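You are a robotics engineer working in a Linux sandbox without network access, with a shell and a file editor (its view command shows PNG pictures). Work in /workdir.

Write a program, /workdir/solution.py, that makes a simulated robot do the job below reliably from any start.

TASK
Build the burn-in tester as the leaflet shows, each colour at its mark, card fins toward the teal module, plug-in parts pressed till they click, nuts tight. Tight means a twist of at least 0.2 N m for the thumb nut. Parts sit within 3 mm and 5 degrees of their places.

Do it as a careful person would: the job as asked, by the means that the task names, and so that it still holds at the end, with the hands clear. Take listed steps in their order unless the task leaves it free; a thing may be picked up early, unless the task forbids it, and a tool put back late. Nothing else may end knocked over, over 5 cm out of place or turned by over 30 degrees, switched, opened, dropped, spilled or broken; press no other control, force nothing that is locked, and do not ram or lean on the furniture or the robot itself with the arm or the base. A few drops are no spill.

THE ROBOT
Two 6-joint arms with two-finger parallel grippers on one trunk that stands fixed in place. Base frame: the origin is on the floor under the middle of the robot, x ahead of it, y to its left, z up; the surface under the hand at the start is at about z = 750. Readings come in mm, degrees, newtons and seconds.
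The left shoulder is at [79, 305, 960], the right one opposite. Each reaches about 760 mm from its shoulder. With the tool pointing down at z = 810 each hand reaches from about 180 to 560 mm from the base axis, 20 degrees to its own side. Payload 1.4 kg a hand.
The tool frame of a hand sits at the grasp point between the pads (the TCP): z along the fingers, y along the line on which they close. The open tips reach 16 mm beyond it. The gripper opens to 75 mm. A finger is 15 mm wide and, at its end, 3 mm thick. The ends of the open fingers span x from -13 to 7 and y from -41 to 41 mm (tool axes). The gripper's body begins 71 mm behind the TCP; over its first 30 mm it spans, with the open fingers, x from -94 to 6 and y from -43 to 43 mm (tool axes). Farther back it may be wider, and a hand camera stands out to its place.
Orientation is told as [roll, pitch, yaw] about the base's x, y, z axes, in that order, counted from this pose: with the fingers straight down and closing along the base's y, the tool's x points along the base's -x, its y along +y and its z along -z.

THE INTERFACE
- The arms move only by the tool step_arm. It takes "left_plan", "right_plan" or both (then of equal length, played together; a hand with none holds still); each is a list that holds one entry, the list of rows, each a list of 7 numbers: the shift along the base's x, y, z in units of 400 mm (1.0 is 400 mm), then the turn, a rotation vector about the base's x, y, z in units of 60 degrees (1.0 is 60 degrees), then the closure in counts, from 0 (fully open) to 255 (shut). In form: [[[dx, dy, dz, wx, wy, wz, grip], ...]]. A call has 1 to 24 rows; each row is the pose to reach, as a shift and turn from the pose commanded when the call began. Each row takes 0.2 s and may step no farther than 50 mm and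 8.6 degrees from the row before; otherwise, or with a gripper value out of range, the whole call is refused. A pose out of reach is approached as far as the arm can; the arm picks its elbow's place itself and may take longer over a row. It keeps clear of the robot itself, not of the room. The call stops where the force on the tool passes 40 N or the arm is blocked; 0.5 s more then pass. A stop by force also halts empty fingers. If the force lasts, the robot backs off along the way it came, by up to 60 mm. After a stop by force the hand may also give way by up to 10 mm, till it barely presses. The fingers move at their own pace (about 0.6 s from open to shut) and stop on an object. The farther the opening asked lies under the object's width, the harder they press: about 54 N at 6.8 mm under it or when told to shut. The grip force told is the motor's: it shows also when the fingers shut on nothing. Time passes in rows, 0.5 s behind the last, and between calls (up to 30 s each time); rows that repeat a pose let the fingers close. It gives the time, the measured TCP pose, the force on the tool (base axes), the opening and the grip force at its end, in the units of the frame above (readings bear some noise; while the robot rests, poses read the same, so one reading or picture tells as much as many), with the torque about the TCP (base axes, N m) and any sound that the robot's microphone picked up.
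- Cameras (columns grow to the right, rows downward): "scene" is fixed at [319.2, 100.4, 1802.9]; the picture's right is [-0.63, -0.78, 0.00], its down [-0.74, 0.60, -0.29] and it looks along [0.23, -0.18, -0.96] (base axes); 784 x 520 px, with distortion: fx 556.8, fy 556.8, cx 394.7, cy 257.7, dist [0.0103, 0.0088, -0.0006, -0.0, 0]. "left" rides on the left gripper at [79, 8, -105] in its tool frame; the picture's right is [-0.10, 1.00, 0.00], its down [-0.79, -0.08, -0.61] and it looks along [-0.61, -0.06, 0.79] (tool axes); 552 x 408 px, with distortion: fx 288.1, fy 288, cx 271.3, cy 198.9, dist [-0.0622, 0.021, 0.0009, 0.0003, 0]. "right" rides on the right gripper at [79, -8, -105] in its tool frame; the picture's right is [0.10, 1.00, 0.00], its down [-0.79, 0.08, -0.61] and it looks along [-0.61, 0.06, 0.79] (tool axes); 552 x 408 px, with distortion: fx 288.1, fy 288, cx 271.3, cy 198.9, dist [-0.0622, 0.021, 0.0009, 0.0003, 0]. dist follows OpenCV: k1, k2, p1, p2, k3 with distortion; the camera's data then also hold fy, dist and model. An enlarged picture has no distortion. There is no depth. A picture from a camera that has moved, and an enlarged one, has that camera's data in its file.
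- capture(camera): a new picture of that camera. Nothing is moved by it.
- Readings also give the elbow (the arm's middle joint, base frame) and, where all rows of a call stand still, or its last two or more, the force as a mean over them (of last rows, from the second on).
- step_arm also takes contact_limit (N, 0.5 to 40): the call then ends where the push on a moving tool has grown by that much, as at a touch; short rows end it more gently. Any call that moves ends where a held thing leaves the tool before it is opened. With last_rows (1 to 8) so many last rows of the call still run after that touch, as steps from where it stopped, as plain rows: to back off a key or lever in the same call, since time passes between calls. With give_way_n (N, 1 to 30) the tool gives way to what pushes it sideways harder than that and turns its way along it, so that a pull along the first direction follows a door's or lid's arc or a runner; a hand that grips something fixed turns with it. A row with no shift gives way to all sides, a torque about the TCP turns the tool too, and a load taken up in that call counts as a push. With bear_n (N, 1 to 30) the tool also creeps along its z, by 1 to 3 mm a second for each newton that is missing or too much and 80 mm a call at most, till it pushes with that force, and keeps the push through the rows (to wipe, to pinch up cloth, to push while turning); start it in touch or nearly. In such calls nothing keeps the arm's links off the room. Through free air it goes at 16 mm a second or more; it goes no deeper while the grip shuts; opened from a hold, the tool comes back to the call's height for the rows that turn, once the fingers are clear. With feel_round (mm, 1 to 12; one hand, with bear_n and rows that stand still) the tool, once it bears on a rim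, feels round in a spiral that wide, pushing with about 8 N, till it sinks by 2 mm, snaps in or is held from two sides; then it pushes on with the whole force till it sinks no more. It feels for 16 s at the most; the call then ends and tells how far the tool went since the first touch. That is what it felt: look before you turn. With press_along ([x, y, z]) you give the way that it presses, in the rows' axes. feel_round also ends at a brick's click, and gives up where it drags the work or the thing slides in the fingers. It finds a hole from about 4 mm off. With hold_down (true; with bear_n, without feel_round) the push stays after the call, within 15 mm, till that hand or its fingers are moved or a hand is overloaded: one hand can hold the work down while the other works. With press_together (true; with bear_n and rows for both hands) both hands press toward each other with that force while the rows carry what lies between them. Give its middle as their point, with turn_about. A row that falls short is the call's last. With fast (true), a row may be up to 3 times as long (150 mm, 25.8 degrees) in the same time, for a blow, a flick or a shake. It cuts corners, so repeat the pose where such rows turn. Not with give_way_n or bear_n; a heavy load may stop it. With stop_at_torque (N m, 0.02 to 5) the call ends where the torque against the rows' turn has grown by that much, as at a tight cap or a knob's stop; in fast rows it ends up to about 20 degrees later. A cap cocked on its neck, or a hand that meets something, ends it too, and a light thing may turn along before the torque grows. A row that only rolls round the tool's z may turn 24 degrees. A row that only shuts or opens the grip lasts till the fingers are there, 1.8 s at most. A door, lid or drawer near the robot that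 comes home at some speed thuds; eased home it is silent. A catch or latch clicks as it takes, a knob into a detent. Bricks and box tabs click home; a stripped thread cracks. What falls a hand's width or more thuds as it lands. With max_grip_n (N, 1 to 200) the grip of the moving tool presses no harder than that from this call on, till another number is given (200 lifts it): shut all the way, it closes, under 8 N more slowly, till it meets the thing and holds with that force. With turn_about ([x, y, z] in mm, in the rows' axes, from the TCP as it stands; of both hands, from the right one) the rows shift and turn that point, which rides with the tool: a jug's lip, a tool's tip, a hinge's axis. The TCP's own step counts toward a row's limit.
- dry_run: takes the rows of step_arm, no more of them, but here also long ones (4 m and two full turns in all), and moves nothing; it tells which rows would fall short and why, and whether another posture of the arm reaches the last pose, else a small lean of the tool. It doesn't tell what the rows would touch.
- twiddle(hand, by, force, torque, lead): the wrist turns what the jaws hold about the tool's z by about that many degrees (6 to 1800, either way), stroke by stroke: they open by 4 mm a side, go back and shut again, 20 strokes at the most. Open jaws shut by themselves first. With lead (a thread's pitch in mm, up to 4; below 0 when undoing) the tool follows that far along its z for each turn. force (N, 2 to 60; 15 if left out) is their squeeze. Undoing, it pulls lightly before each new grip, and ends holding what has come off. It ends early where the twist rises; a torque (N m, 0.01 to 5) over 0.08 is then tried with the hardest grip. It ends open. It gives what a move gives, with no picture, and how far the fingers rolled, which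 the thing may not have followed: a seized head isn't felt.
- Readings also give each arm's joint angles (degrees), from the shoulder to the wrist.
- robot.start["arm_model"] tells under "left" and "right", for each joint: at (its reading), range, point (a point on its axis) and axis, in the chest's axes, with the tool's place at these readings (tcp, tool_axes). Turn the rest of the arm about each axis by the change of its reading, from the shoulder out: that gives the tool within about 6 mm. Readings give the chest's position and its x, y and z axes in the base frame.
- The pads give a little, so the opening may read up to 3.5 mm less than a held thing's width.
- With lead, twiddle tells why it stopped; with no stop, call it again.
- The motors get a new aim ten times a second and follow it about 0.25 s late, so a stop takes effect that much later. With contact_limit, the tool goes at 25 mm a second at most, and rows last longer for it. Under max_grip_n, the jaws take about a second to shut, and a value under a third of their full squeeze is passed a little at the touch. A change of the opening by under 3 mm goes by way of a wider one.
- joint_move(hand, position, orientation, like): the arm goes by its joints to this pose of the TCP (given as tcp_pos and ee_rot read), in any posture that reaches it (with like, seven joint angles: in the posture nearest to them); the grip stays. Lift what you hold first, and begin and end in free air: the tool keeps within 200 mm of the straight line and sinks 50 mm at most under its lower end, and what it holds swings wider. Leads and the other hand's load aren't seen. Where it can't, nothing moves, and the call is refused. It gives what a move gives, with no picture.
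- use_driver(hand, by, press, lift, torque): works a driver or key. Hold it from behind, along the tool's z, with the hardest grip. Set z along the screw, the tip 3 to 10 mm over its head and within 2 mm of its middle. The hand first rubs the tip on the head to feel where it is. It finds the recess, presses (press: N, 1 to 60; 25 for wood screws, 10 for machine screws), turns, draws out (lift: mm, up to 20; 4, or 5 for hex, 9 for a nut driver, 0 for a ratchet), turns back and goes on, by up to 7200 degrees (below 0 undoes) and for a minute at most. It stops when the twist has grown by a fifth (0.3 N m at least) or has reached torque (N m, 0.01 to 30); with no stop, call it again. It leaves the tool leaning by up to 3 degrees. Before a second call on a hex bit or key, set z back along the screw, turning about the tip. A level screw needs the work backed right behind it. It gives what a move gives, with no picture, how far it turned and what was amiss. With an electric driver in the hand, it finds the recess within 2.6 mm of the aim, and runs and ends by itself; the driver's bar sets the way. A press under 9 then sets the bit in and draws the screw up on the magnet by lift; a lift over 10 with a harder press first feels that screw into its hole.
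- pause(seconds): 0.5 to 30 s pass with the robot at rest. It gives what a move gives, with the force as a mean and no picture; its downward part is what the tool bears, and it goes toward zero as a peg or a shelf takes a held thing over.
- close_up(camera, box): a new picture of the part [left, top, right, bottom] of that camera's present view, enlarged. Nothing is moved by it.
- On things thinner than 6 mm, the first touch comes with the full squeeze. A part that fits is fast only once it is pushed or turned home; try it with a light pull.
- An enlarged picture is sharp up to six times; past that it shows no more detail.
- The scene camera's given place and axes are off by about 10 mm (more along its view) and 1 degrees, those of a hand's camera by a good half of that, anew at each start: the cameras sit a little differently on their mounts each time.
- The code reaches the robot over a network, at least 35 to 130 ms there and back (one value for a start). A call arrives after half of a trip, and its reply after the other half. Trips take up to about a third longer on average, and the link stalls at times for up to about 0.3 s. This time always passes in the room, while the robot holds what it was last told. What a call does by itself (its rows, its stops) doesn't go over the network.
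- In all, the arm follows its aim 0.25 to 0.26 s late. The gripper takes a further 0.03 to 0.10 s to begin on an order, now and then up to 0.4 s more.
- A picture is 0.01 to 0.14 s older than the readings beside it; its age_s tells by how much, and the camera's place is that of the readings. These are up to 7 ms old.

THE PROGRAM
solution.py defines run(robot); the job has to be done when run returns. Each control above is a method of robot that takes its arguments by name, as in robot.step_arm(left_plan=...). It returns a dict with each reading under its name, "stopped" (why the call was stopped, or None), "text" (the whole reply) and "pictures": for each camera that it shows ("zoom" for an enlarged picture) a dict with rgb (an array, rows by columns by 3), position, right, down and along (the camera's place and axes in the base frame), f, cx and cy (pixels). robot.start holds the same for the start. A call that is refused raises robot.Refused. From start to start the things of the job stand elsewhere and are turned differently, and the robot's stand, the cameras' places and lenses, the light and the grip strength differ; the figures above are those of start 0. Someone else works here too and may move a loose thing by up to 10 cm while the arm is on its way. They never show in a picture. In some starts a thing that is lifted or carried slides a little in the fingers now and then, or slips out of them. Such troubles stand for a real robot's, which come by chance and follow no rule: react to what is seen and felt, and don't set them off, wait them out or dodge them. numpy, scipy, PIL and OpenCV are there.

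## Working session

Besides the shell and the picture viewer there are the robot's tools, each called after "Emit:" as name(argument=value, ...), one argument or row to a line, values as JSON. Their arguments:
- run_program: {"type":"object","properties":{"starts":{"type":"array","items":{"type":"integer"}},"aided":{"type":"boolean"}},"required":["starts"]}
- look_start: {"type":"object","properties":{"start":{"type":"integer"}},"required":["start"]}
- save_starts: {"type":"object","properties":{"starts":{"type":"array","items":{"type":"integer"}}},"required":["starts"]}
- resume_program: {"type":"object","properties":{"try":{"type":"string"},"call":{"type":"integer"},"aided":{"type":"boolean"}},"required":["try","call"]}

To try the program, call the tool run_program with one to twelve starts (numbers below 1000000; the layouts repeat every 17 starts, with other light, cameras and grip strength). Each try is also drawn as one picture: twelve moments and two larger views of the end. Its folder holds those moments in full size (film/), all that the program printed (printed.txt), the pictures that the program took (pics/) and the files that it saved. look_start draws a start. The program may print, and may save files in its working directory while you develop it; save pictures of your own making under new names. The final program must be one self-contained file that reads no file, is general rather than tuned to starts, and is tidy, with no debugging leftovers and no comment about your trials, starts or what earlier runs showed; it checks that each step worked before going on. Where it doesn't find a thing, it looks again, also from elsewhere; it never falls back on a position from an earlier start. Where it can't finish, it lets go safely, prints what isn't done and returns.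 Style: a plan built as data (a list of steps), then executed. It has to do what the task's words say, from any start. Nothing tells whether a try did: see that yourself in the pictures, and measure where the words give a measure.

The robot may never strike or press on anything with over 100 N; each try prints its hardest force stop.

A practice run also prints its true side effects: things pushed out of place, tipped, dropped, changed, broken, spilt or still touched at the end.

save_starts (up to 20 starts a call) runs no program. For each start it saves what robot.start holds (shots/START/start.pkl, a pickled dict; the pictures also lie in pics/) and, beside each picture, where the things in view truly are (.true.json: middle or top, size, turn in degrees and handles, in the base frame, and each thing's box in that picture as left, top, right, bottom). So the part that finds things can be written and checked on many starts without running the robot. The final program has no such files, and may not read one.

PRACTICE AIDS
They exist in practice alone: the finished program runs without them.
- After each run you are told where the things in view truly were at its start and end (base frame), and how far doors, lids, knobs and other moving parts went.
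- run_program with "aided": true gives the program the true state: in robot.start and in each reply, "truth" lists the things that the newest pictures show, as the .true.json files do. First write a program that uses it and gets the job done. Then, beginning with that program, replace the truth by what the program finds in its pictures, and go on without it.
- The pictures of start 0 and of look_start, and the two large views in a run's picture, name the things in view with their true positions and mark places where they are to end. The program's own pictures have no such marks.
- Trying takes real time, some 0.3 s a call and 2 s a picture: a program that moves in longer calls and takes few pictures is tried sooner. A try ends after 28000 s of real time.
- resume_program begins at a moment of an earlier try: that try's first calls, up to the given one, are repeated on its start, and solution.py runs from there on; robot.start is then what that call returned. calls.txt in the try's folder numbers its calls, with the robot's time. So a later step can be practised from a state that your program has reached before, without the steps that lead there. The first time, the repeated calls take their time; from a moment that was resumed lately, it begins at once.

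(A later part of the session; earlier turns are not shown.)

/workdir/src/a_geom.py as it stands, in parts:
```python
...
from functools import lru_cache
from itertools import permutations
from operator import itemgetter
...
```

```bash
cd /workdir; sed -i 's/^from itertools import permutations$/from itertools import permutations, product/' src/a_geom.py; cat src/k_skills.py
```

```text
# ---------------------------------------------------------------- taking and moving things

RESTING = (4, 4, 1.2, 0.4, 0.4, 3)


def inspect(cell, arm, thing):
    """Measures a resting thing with the hand camera; its holder and its neighbours there follow."""
    play_room = (1, 1, 1, 2.5, 2.5, 2.5) if thing.astray else np.multiply((0, 0, 0, 2, 1, 0), thing.loose)
    for margin, doubt in ((16, 1), (45, 3)):
        view = arm.look(thing.corners(margin))
        covariance = scatter(np.multiply(RESTING, (doubt, doubt, 1, 1, 1, doubt))) + scatter(play_room, thing.pose)
        fit = search_shape([view], thing.shape, thing.pose, covariance, cell.bodies(thing))
        log('inspect', thing.name, arm.side, fit.share, fit.count, between(thing.pose, fit.pose))
        keep('inspect ' + thing.name, view, arm, bodies=[(thing.shape, fit.pose)], guess=thing.pose, others=cell.bodies(thing))
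        mixed_up = thing.holder and thing.misses < 2 and wrong_paint(view, thing, fit.pose)
        if fit.share > 0.45 and not mixed_up:
            leaning = norm(between(thing.pose, thing.settled(thing.pose, 30))[3:]) > 1
            place = thing.settled(right_way_up(thing, view, fit.pose) if thing.astray else fit.pose, 6 if leaning else 30)
            if thing.holder:
                cell.put(thing.holder, shifted(thing.holder.pose, place[:3, 3] - thing.pose[:3, 3]))
            cell.put(thing, place)
            return
    raise Trouble(f'the {thing.name} is not where it was')


def approach(cell, thing, grasp):
    """Brings the hand before the thing and measures it from there."""
    arm = grasp.arm
    cell.park(arm)
    arm.opening = grasp.opening
    arm.travel(thing.pose @ grasp.pose @ pose(-Z * STANDOFF))
    before = thing.pose
    inspect(cell, arm, thing)
    if norm(between(before, thing.pose) * (1, 1, 0, 1, 1, 1)) > 12 * max(1, thing.misses):
        raise Trouble(f'the {thing.name} has moved')


def take_hold(cell, thing, grasp):
    arm = grasp.arm
    approach(cell, thing, grasp)
    goal = thing.pose @ grasp.pose
    for back in (30, 20):
        arm.move(goal @ pose(-Z * (back + 10)), goal @ pose(-Z * back), stride=12)
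    arm.move(goal, stride=7, free=not grasp.rough)
    log(' at', between(goal, arm.pose), arm.force)
    if norm(between(goal, arm.pose)[:3] * (1, 1, not grasp.rough)) > 1.5:
        arm.settle(goal, 8 * goal[:3, 2], 1.5)
    arm.grip(0, max_grip_n=200)
    if 1 < arm.gap - grasp.width < 5:  # the fingertips have met the holder
        log(' too low', between(goal, arm.pose), arm.gap)
        arm.grip(grasp.opening)
        arm.settle(shifted(goal, Z * 2), -Z * 5, 1.5, 2)
        arm.grip(0)
    log(' gripped', between(goal, arm.pose), arm.gap)
    if not arm.grips(grasp.width):
        raise Trouble(f'the fingers missed the {thing.name}')


def withdraw(arm, opening):
    """Opens the fingers and draws the hand back along them."""
    arm.grip(min(OPEN, opening))
    arm.move(arm.pose @ pose(-Z * 20), arm.eased(arm.pose @ pose(-Z * STANDOFF), 10), stride=14)


def pick(cell, part, grasp):
    """Takes the part and lifts it clear."""
    arm = grasp.arm
    part.misses += 1
    take_hold(cell, part, grasp)
    slide = (apply(inv(arm.pose) @ part.pose @ grasp.pose, PAD) - PAD) * (1, 0, 1)
    arm.held, arm.grasp = part, grasp
    arm.in_hand = arm.gripped = shifted(inv(grasp.level), slide)
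    part.leave(part.pose)
    lifted = shifted(arm.pose, Z * 28)
    arm.move(lifted, stride=7, free=False)
    if grasp.cant:  # such a grip is less sure, so the part is brought nearer before it goes higher
        arm.move(shifted(lifted, 70 * arm.inward(lifted)), stride=20)
    log(' lifted', arm.gap)


def measure_held(cell, arm, view):
    """Finds how the part lies in the hand: as it was gripped or, if that fits far worse, as it has slid or turned."""
    part, pads, guess = arm.held, arm.pose @ pose(PAD), arm.pose @ arm.gripped
    best = Fit(guess)
    for slide, sag, turn, tries in ((0.7, 1.2, 3 if part.astray else 0.4, 4), (2, 4, 0.4, 6), (2, 4, 6, 8)):
        covariance = scatter((slide, 0.3, slide, 0.6, turn, 0.6), guess, pads) + scatter((0, 0, sag, 0, 0, 0))
        fit = search_shape([view], part.shape, guess, covariance, cell.bodies(), 0.8, tries)
        log(' in hand' if slide < 1 else '  loose', fit.share, fit.count, between(arm.gripped, inv(arm.pose) @ fit.pose))
        if slide < 1 or (fit.share > 0.7 and fit.count > 1.3 * best.count + 8):
            best = fit
        if best.share > 0.8:
            break
    if best.share > 0.45:
        arm.in_hand = inv(arm.pose) @ best.pose
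        if norm(between(guess, best.pose)) > 5:
            arm.gripped = arm.in_hand


def let_go(arm, spare):
    """Releases the part where it is."""
    part, part.pose = arm.held, arm.pose @ arm.in_hand
    arm.held = None
    withdraw(arm, arm.grasp.width + spare)


def set_down(cell, arm, place):
    """Puts the part in the hand on the table."""
    part, grasp = arm.held, arm.grasp
    goal = place @ grasp.level
    arm.travel(shifted(goal, Z * 25), cell.bodies())
    arm.move(shifted(goal, Z * 8), shifted(goal, Z * 1), stride=5, free=False, force=-2 * Z)
    log(' set down', between(goal, arm.pose), arm.force, arm.gap)
    arm.relax()
    let_go(arm, grasp.opening - grasp.width)
    part.pose = part.grounded(part.settled(part.pose, 30))


def lay_aside(cell, arm):
    """Puts the part in the hand on a free spot of the table."""
    part, bodies = arm.held, cell.obstacles()
    lie = next(filter(arm.grasp.suits, part.lies), np.eye(4))
    for tried, places in enumerate(free_spots(cell, part, lie, arm.chain.base * (0, 0.8) + (400, 0))):
        for place in places:
            if best_grasp([arm.grasp], [Station(shifted(place, Z * 3), level=True)], bodies)[0] < arm.grasp.cost + 5 + tried:
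                return set_down(cell, arm, place)
    raise Trouble(f'there is no room to lay down the {part.name}')


def drag(cell, nut, grasp):
    """Slips one finger under the rim of a nut that is too far off to be gripped, pinches it and draws it nearer."""
    arm = grasp.arm
    approach(cell, nut, grasp)
    goal, inward = nut.pose @ grasp.pose, arm.inward(nut.pose)
    back = goal[:3, 2] * (-1, -1, 0) / norm(goal[:2, 2])
    arm.move(shifted(goal, 26 * back + 14 * Z), stride=10)
    arm.settle(shifted(goal, 12 * back + 6 * Z), -8 * back - 4 * Z, 2)
    log(' over', between(goal, arm.pose))
    arm.move(shifted(goal, 10 * back), stride=3, free=False, force=-1.5 * Z)
    log(' touch', between(goal, arm.pose), arm.force)
    for beyond in (3, 5.5, 8, 10.5):
        play({arm: arm.commands([shifted(goal, -min(beyond, arm.room(goal) - 3) * back)], 2, bearing=-1.5 * Z)})
        log(' under', between(goal, arm.pose), arm.force)
        if between(goal, arm.pose)[:3] @ back < -0.5:
            break
    arm.grip(0, max_grip_n=20)
    log(' pinched', between(goal, arm.pose), arm.force, arm.gap)
    if arm.gap < grasp.width - 3.5:
        raise Trouble('the fingers missed the nut')
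    end = shifted(goal, DRAG * inward)
    arm.move(shifted(goal, 8 * Z), shifted(end, 8 * Z), shifted(end, 3 * Z), stride=5, free=False)
    log(' drawn', between(end, arm.pose), arm.force, arm.gap)
    arm.grip(grasp.opening + 4)
    arm.move(shifted(end, 12 * back + 2 * Z), stride=3, free=False)
    withdraw(arm, grasp.opening + 4)
    cell.put(nut, shifted(nut.pose, DRAG * inward))


def slide(cell, holder, handle, grasp, shift):
    """Slides a holder over the table; the handle is the holder itself or a part that stands in it."""
    arm = grasp.arm
    take_hold(cell, handle, grasp)
    before, holder.slid = arm.pose, True
    arm.move(shifted(before, shift), stride=5, free=False)
    arm.relax()
    cell.put(holder, shifted(holder.pose, between(before, arm.pose)[:3] * (1, 1, 0)))
    withdraw(arm, grasp.opening)


def widen_lane(cell):
    """Slides the fuse strip aside, by no more than it takes, where it narrows the chassis' way too much."""
    strip = cell.of_kind('fuse strip')[0]
    start, least = strip.pose, find_lane(cell)[0]
    outward = Y * np.sign(start[1, 3] - cell.chassis.pose[1, 3])
    options = []
    for shift in range(10, 36, 5) if least < 6 and not strip.slid else ():
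        cell.put(strip, shifted(start, shift * outward))
        options.append((min(find_lane(cell)[0], 10) - shift / 100, shift))
    cell.put(strip, start)
    room, shift = max(options, default=(least, 0))
    log('lane', least, room, shift)
    if room > least + 2:
        stations = [Station(start), Station(shifted(start, shift * outward))]
        grasp = best_grasp(grasps_of(strip, cell.arms.values()), stations, cell.obstacles(strip, *cell.contents(strip)))[1]
        if grasp:
            slide(cell, strip, strip, grasp, shift * outward)


def clear_way(cell, parts):
    """Slides the card rack a little along itself, by its middle card, where the cards bar the hand's way to a part."""
    rack, arms = cell.of_kind('card rack')[0], cell.arms.values()
    start, cards = rack.pose, cell.contents(rack)

    def hindrance(shift):
        cell.put(rack, start @ pose(Y * shift))
        costs = [best_grasp(grasps_of(part, arms, False), [Station(part.pose)], cell.obstacles(part))[0] for part in parts]
        room = clearance(apply(rack.pose, rack.shape.points) + 10 * Z, cell.obstacles(rack, *cards))
        cell.put(rack, start)
        return sum(np.minimum(costs, 200)) + abs(shift) / 2 + 1000 * (shift and room < 8)

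    if cards and not rack.slid and hindrance(0) > 40 * len(parts):
        shift = min((-38, -28, 28, 38), key=hindrance)
        handle = min(cards, key=lambda card: abs(card.slot[1, 3]))
        grasp = best_grasp(grasps_of(handle, arms), [Station(handle.pose)], cell.obstacles(handle))[1]
        log('way', hindrance(0), shift, hindrance(shift), grasp and grasp.arm.side)
        if grasp and hindrance(shift) < hindrance(0) - 15:
            slide(cell, rack, handle, grasp, shift * start[:3, 1])
            survey(cell)


def haul(cell):
    """Takes the chassis by both posts and draws it along the lane."""
    chassis, holds = cell.chassis, {}
    for arm, (x, y) in zip((cell.arms['left'], cell.arms['right']), POSTS):
        tool = arm.eased(chassis.pose @ pose((x, y, 68), aim(-10 * np.sign(y), 30)))
        holds[arm], arm.opening = inv(chassis.pose) @ tool, 40
        if norm(holds[arm][:2, 3] - (x, y)) > 1:
            raise Trouble('the chassis is out of reach')
        arm.travel(tool @ pose(-Z * 45))
    if not all([cell.sight_chassis(arm, arm.look()) for arm in holds]):
        raise Trouble('the chassis is not where it was')

    def lead(way, **options):
        return move_together({arm: [place @ hold for place in way] for arm, hold in holds.items()}, **options)

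    def hands_off():
        return np.mean([between(chassis.pose @ hold, arm.pose)[:3] for arm, hold in holds.items()], axis=0) * (1, 1, 0)

    way = find_lane(cell)[1]
    lead([chassis.pose], stride=15)
    for arm in holds:
        arm.opening = 0
    lead([chassis.pose], free=False)
    log('gaps', [arm.gap for arm in holds], hands_off())
    if not all(arm.grips(11) for arm in holds):
        raise Trouble('the fingers missed the posts')
    cell.loosen_chassis(6, 2)
    cell.put(chassis, way[-1])
    if lead(way, free=False):
        log('lag', hands_off(), [arm.force for arm in holds])
        lead(steps(way[-1], shifted(way[-1], -hands_off()), 3), free=False)
    play({arm: steps(arm.command, arm.strained(arm.reading, np.zeros(3)), 3) for arm in holds})
    cell.put(chassis, shifted(chassis.pose, hands_off()))
    for arm in holds:
        arm.opening = 40
    play({arm: [arm.command] for arm in holds})
    move_together({arm: [arm.pose @ pose(-Z * 45)] for arm in holds})
    if not all([cell.sight_chassis(arm, arm.look()) for arm in holds]):
        raise Trouble('the chassis did not follow')
    log('chassis', between(flat(0, 0), chassis.pose))


def draw_near(cell):
    """Brings the chassis to where both hands can work on it upright."""
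    if cell.chassis.pose[0, 3] > WORK_X + 10:
        widen_lane(cell)
        haul(cell)
        survey(cell)
    if cell.chassis.pose[0, 3] > WORK_X + 10:
        raise Trouble('the chassis is still too far off')


def fetch(cell, kind, paint, seat):
    """Gets a part for the seat into a hand that can fit it, by way of a nearer place if need be."""
    parts = [part for part in cell.of_kind(kind) if part.holder is not cell.chassis and paint in (None, part.paint)]
    arms = turning_arms(cell, seat) if kind == 'nut' else list(cell.arms.values())
    if kind == 'fan':
        clear_way(cell, [part for part in parts if part.holder])
    for _ in range(6):
        goal = Station(cell.chassis.pose @ seat, parts[0].entry + 25, 7, PRESSES[-1] * (kind not in ('bar', 'nut')))
        cost, grasp, part = min(((*best_grasp(grasps_of(part, arms), [Station(part.pose), goal], cell.obstacles(part)), part)
                                 for part in parts), key=itemgetter(0))
        if grasp:
            log('== ', part.name, grasp.arm.side, grasp.width, grasp.tilt, cost)
            pick(cell, part, grasp)
            return grasp.arm
        parts.sort(key=lambda part: min(norm(part.pose[:2, 3] - arm.chain.base) for arm in cell.arms.values()))
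        grasp, place = plan_staging(cell, parts[0], arms, goal)
        if grasp:
            log('== stage', parts[0].name, grasp.arm.side, grasp.tilt, grasp.cant, between(flat(0, 0), place))
            pick(cell, parts[0], grasp)
            set_down(cell, grasp.arm, place)
            continue
        grasp = kind == 'nut' and plan_dragging(cell, parts[0])
        if not grasp:
            break
        log('== drag', parts[0].name, grasp.arm.side, grasp.cant)
        drag(cell, parts[0], grasp)
    raise Trouble(f'no hand can bring a {kind} to its seat')
```

```bash
cd /workdir; cat src/l_fit.py; cat src/h_cell.py
```

```text
# ---------------------------------------------------------------- fitting parts

STROKE = 96  # the wrist turns a nut from this far on one side of its middle to as far on the other
TIGHT = 0.38  # N m, with room for the friction in the reading
SEATED = (0.3, 0.3, 0.5, 4, 4, 1)  # how far off a part may be that has clicked
ASKEW = 3.0  # a part that leans by more is pressed straight


def offset_from(cell, arm, seat):
    """The twist from its seat to the part in the hand, in the chassis' axes."""
    return between(seat, inv(cell.chassis.pose) @ arm.pose @ arm.in_hand)


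def over_seat(cell, arm, seat, height):
    """The tool's pose with the part in the hand so high over its seat."""
    return shifted(cell.chassis.pose @ seat @ inv(arm.in_hand), Z * height)


def view_held(cell, arm, seat, zoom):
    """One picture that shows how the part lies in the hand and where its seat is."""
    part, guess = arm.held, arm.pose @ arm.in_hand
    view = arm.look(np.r_[apply(guess, part.shape.corners), apply(cell.chassis.pose @ seat, CUBE * (45, 45, 5))], zoom)
    measure_held(cell, arm, view)
    found = cell.sight_chassis(arm, view)
    keep('held ' + part.name, view, arm, bodies=[(part.shape, arm.pose @ arm.in_hand), cell.chassis.body], guess=guess, others=cell.bodies(cell.chassis))
    return found


def carry_over(cell, arm, seat):
    """Brings the part in the hand over its seat, with a look from afar first."""
    entry = arm.held.entry
    over = over_seat(cell, arm, seat, entry) @ pose(turn=rot(Y * max(0, arm.grasp.tilt - 24)))
    arm.travel(arm.raised(shifted(over, -80 * over[:3, 2] * (1, 1, 0))), cell.bodies())
    if not view_held(cell, arm, seat, 1.2):
        raise Trouble('the chassis is not where it was')
    arm.move(arm.raised(over_seat(cell, arm, seat, entry)), over_seat(cell, arm, seat, entry + 25), stride=25)


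def likeliest(arm, missed):
    """Where a seat most likely is, given the offsets at which the part caught on its rim."""
    grid = np.mgrid[-4.8:4.9:0.4, -4.8:4.9:0.4, 0:1].reshape(3, -1).T
    depth = (arm.pose @ arm.camera)[:3, 2] * (1, 1, 0)
    chance = np.exp(-((grid ** 2).sum(1) - 0.55 * (grid @ depth / norm(depth)) ** 2) / 2.4)
    for miss in missed:
        chance *= 1 - 0.92 * np.exp(-(((grid - miss) ** 2).sum(1) / 1.1) ** 2)
    return grid[chance.argmax()]


def seek(cell, arm, seat, enter):
    """Tries the likeliest places round the seat in turn, till enter tells that the part has gone in."""
    carry_over(cell, arm, seat)
    entry, missed = arm.held.entry, []
    while len(missed) < 12:
        arm.move(over_seat(cell, arm, seat, entry + 16), over_seat(cell, arm, seat, entry + 11), stride=10)
        view_held(cell, arm, seat, 2.2)
        wanted = likeliest(arm, missed)
        arm.settle(shifted(over_seat(cell, arm, seat, entry + 3), wanted), -Z * 6, 0.7)
        aside = offset_from(cell, arm, seat)[:3] * (1, 1, 0)
        log(' settled', wanted, offset_from(cell, arm, seat))
        if enter(cell, arm, shifted(seat, aside)):
            log(' hops', len(missed))
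            return
        missed.append(aside)
        arm.move(shifted(arm.pose, Z * (entry + 8 - offset_from(cell, arm, seat)[2])), stride=6, free=False)
    raise Trouble(f'the {arm.held.name} does not go in')


def lower(cell, arm, seat):
    """Lowers the part into its guides; false if it catches on their rim."""
    entry = arm.held.entry
    if entry > 10:
        arm.move(over_seat(cell, arm, seat, entry - 5), stride=3, free=False, force=-3 * Z)
        log(' in', offset_from(cell, arm, seat), arm.force)
        if offset_from(cell, arm, seat)[2] > entry - 4.5:
            return False
    arm.move(over_seat(cell, arm, seat, 0), stride=3, free=False)
    log(' down', offset_from(cell, arm, seat), arm.force, arm.clicks)
    return True


def plug_in(cell, arm, seat):
    """Lowers the part and presses it harder and harder; true once it clicks."""
    part, clicks = arm.held, arm.clicks
    if not lower(cell, arm, seat):
        return False
    start = arm.pose
    for force in PRESSES:
        if arm.clicks > clicks or not arm.push(-Z * force, start):
            break
        log(' press', offset_from(cell, arm, seat), arm.force, arm.clicks - clicks)
    arm.relax()
    cell.loosen_chassis(1.0, 0.3)
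    if arm.clicks == clicks and part.kind == 'fan' and part.astray and offset_from(cell, arm, seat)[2] < 5:
        spin = part.spun(SIDE)
        arm.in_hand, arm.grasp.pose, arm.grasp.level = arm.in_hand @ spin, inv(spin) @ arm.grasp.pose, inv(spin) @ arm.grasp.level
        raise Trouble('the fan is down without a click, so it is tried on another of its edges')
    return arm.clicks > clicks


def lay_on(cell, arm, seat):
    """Lowers the bar over the studs; true once it lies on the posts."""
    if not lower(cell, arm, seat):
        return False
    arm.push(-Z * 4)
    arm.relax()
    log(' laid', offset_from(cell, arm, seat))
    return offset_from(cell, arm, seat)[2] < 4


def stroke(cell, arm, seat, height, count=10):
    """The tool's poses through one stroke that turns a nut on its stud clockwise."""
    stud = cell.chassis.pose @ seat
    outward = stud[:2, 3] - arm.chain.base
    middle = np.degrees(np.arctan2(outward[1], outward[0]))
    nut = shifted(stud, Z * height)[:3, 3]
    hold = arm.in_hand[:3, 3] if arm.held else inv(Grasp(arm, KINDS['nut'].grips[0], 0, 0).pose)[:3, 3]
    return [pose(nut, aim(middle + yaw, 0)) @ pose(-hold) for yaw in np.linspace(STROKE, -STROKE, count + 1)]


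def turning_arms(cell, seat):
    """The arms that can turn a nut on this stud, or else the one that comes nearest to it."""
    rooms = {arm: min(map(arm.room, stroke(cell, arm, seat, 15)[1:-1])) for arm in cell.arms.values()}
    return [arm for arm, room in rooms.items() if room >= min(25, max(rooms.values()))]


def start_thread(cell, arm, seat):
    """Turns the nut on the stud's end under a light push; true if it then withstands a pull."""
    entry = arm.held.entry
    path = stroke(cell, arm, seat, entry - 1, 24)
    arm.move(path[0], stride=3, free=False, force=-2 * Z)
    log(' on', offset_from(cell, arm, seat))
    arm.roll(path[1:], 0, 7, -3 * Z)
    arm.relax()
    low = offset_from(cell, arm, seat)[2]
    arm.push(4 * Z)
    rise = offset_from(cell, arm, seat)[2] - low
    log(' turned', low, rise, arm.gap)
    arm.relax()
    if rise < 4 and low < entry - 1:
        return True
    arm.move(shifted(arm.pose, Z * 12), stride=6, free=False)
    arm.roll(stroke(cell, arm, seat, entry + 12)[::-1], 0, 12)
    return False


def check_fitted(cell, arm, part):
    """Looks at the chassis and a part on it; gives by how many degrees the part leans, or None if it is not there."""
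    for doubt in (1, 3):
        view = arm.look(part.corners(30 * doubt), 2.2)
        cell.sight_chassis(arm, view)
        fit = search_shape([view], part.shape, part.pose, doubt ** 2 * scatter(SEATED), cell.bodies(part))
        log(' SEATED', part.name, fit.share, between(part.pose, fit.pose))
        report(cell, part)
        keep('seated ' + part.name, view, arm, bodies=[(part.shape, fit.pose), cell.chassis.body], guess=part.pose, others=cell.bodies(cell.chassis, part))
        if fit.share > 0.35:
            return norm(between(part.pose, fit.pose)[3:5])
    return None


def press_level(arm, part, presses):
    """Presses on the middle of a plugged-in part's top with the shut fingertips, which sets it straight."""
    axes = (part.pose @ inv(arm.in_hand))[:3, :3]
    lowest = np.array([1 - np.clip(50 * axes[2, 0], -5, 5), 0, TIP])
    top = pose(apply(part.pose, Z * part.shape.high[2]), axes) @ pose(-lowest)
    arm.grip(0)
    arm.move(shifted(top, Z * 25), stride=12)
    arm.settle(shifted(top, Z * 7), -Z * 6, 1.0)
    arm.move(top, stride=2.5, free=False)
    start = arm.pose
    for force in presses:
        arm.push(-Z * force, start)
        log(' level', between(top, arm.pose), arm.force, say(arm))
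    arm.relax()
    arm.move(shifted(arm.pose, Z * 8), stride=4, free=False)
    arm.move(arm.eased(top @ pose(-Z * 40), 10), stride=14)


def fit_part(cell, kind, index):
    """Puts a part of the kind, and of the colour of the mark there, into its seat."""
    seat = pose(SEATS[kind][index])
    if kind == 'card' and cell.marks['module'][0] == 'teal':
        seat = turned(seat, 180)
    arm = next((arm for arm in cell.arms.values() if arm.held), None)
    arm = arm or fetch(cell, kind, cell.marks[kind][index] if kind in cell.marks else None, seat)
    part, goal = arm.held, seat
    if kind == 'nut':
        goal = turned(seat, yaw_of(inv(cell.chassis.pose) @ stroke(cell, arm, seat, 0)[0] @ arm.in_hand))
    seek(cell, arm, goal, {'bar': lay_on, 'nut': start_thread}.get(kind, plug_in))
    let_go(arm, 11 if kind in ('bar', 'nut') else 7)
    part.holder, part.slot = cell.chassis, seat
    cell.put(cell.chassis, cell.chassis.pose)
    if kind == 'nut':
        return
    lean = check_fitted(cell, arm, part)
    for presses in (PRESSES[:2], PRESSES):
        if kind != 'bar' and lean and lean > ASKEW:
            press_level(arm, part, presses)
            cell.loosen_chassis(1.0, 0.3)
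            lean = check_fitted(cell, arm, part)
    if lean is None:
        part.leave(part.pose, lost=True)
        raise Trouble(f'the {part.name} is not in its seat')
    part.lean = lean * (kind != 'bar')


def twist_home(arm):
    """Turns the gripped nut on in small steps with the hardest grip; true once it withstands the full twist."""
    arm.grip(0, max_grip_n=200)
    for _ in range(12):
        log('  twist', yaw_of(arm.pose @ pose(turn=DOWN)), arm.torque, arm.force, arm.gap)
        if arm.torque[2] >= TIGHT or arm.room(arm.pose) < 16:
            break
        arm.twist(max(-0.4, arm.torque[2] - TIGHT - 0.06))
    tight = arm.torque[2] >= TIGHT
    arm.twist(arm.torque[2])
    log('  eased', yaw_of(arm.pose @ pose(turn=DOWN)), arm.torque, arm.force, arm.gap, say(arm))
    return tight


def tighten(cell, index):
    """Runs a nut that has caught its thread down, stroke by stroke, and tightens it."""
    seat = pose(SEATS['nut'][index])
    nut = min(cell.contents(cell.chassis), key=lambda part: norm(part.slot - seat))
    arm = min(turning_arms(cell, seat), key=lambda arm: norm(between(arm.pose, nut.pose)[:3]))
    cell.park(arm)
    arm.opening = 35
    arm.travel(arm.eased(stroke(cell, arm, seat, 35)[0]))
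    if not cell.sight_chassis(arm, arm.look()):
        raise Trouble('the chassis is not where it was')
    arm.move(stroke(cell, arm, seat, 20)[0], stride=12)
    arm.settle(stroke(cell, arm, seat, 1)[0], -Z * 8, 1.2)
    brisk = 10 if nut.misses else 20
    for _ in range(20):
        path = stroke(cell, arm, seat, 0.5)
        nut.strokes += 1
        way, pace = (path[1:], brisk) if nut.strokes < 9 else (path[1:8], 6)  # short and slow near the thread's end
        free = arm.roll(way, 0, pace, max_grip_n=18, stop_at_torque=0.17)
        log(' stroke', nut.strokes, between(way[-1], arm.pose), arm.gap, arm.stopped)
        if not arm.grips(24.5):
            nut.misses += 1
            raise Trouble('the fingers missed the nut')
        if not free and twist_home(arm):
            break
        done = np.argmin([norm(between(tool, arm.pose)) for tool in path])
        arm.roll(path[max(done - 1, 0)::-1], 35, brisk)
    else:
        raise Trouble('the nut does not get tight')
    withdraw(arm, 40)
    cell.loosen_chassis(2, 1)
    if check_fitted(cell, arm, nut) is None:
        raise Trouble('the nut is not seen on its stud')


# ---------------------------------------------------------------- the two arms, the cameras and the chassis

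PARKED = {'left': pose((200, 400, 960), aim(10, 0)), 'right': pose((200, -360, 960), aim(-10, 0))}


class Cell:
    """Keeps the arms' errors and the chassis' place in one Kalman filter, fed by the hand cameras."""

    def __init__(self, robot):
        self.robot = robot
        self.arms = {side: Arm(robot, side) for side in ('left', 'right')}
        self.things, self.marks, self.walls, self.front = make_kit(), dict(KIT_PAINTS), [], 0.0
        self.chassis = self.things[0]
        self.forget_errors()
        self.scene = View(robot.start['pictures']['scene'])
        self.given_scene = self.scene.pose
        self.scene_serves = self.scene.pose[2, 2] < -0.65  # from low down, the things hide each other

    def forget_errors(self):
        self.covariance = np.diag(np.r_[ERROR_SPREAD, ERROR_SPREAD, 15, 15, 1.5] ** 2)
        for arm in self.arms.values():
            arm.errors = np.zeros(len(ERROR_SPREAD))

    def of_kind(self, kind):
        return [thing for thing in self.things if thing.kind == kind]

    def contents(self, holder):
        return [thing for thing in self.things if thing.holder is holder]

    def put(self, thing, place):
        """Notes where a thing is, and with it what stands in it."""
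        thing.pose = place
        for part in self.contents(thing):
            part.pose = place @ part.slot

    def bodies(self, *left_out):
        return [t.body for t in self.things if t.pose is not None and t not in left_out]

    def obstacles(self, *left_out):
        return self.bodies(*left_out) + self.walls

    def park(self, *working):
        """Takes the arms out of the way, but for the working ones."""
        for side, arm in self.arms.items():
            if arm not in working and norm(between(arm.pose, PARKED[side])[:3]) > 50:
                arm.travel(PARKED[side])

    def overview(self, points=None, zoom=6.0):
        """A picture from the scene camera, enlarged round the points, with the arms blanked out."""
        view = View(self.robot.capture(camera='scene')['pictures']['scene'] if points is None
                    else enlarge(self.robot, 'scene', self.scene, points, zoom))
        view.pose = self.scene.pose @ inv(self.given_scene) @ view.pose
        view.blank([piece for arm in self.arms.values() for piece in arm.outlines()])
        return view

    def loosen_chassis(self, shift, turn):
        self.covariance[-3:, -3:] += np.diag(np.square([shift, shift, turn]))

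    def sight_chassis(self, arm, view, least=0.55):
        """Fits the chassis in a hand picture; if so large a share of its edges match, updates the filter and the view's pose."""
        own = np.arange(24) + 24 * (arm.side == 'right')
        kept = np.ones(len(self.covariance))
        kept[own[SLACK]] = np.exp(-arm.travelled / 120) * (0.8 if arm.travelled > 1 else 1)
        self.covariance *= np.outer(kept, kept)
        self.covariance[own[SLACK], own[SLACK]] += (1 - kept[own[SLACK]] ** 2) * ERROR_SPREAD[SLACK] ** 2
        arm.errors[SLACK] *= kept[own[SLACK]]
        arm.travelled, view.pose = 0.0, arm.pose @ arm.camera

        others = self.bodies(self.chassis) + ([(arm.held.shape, arm.pose @ arm.in_hand)] if arm.held else [])
        place = self.chassis.pose
        model = np.zeros((6, len(kept)))
        model[:, own], model[[0, 1, 5], [-3, -2, -1]] = -arm.sensitivity(place[:3, 3]), 1
        for slid in (0.0, 8.0):
            covariance = self.covariance + np.diag(np.r_[np.zeros(48), slid, slid, slid / 4] ** 2)
            expected = model @ covariance @ model.T
            fit = search_shape([view], self.chassis.shape, place, expected, others, good=max(0.7, least), tries=8)
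            if fit.share < least or fit.count < 80:
                log(arm.side, 'chassis FAILED', fit.share, fit.count, between(place, fit.pose))
                continue
            noise = np.linalg.inv(fit.information + 1e-4 * np.eye(6)) + np.diag(np.square([0.15] * 3 + [0.06] * 3))
            surprise = between(place, fit.pose) @ np.linalg.solve(expected + noise, between(place, fit.pose))
            log(arm.side, 'chassis', fit.share, fit.count, between(place, fit.pose), surprise)
            if surprise < (80 if slid else 30):
                break
        else:
            return False
        self.covariance = covariance
        seen = inv(view.pose) @ fit.pose
        start, change = (np.r_[self.arms['left'].errors, self.arms['right'].errors, place[:2, 3], yaw_of(place)],
                         np.zeros(len(kept)))
        for _ in range(3):
            model[:, own] = -arm.sensitivity(self.chassis.pose[:3, 3])
            gain = self.covariance @ model.T @ np.linalg.inv(model @ self.covariance @ model.T + noise)
            change = gain @ (between(self.chassis.pose, view.pose @ seen) + model @ change)
            state = start + change
            self.arms['left'].errors, self.arms['right'].errors = state[:24], state[24:48]
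            self.put(self.chassis, flat(*state[48:]))
            view.pose = arm.pose @ arm.camera
        self.covariance -= gain @ model @ self.covariance
        self.covariance = (self.covariance + self.covariance.T) / 2
        return True
```

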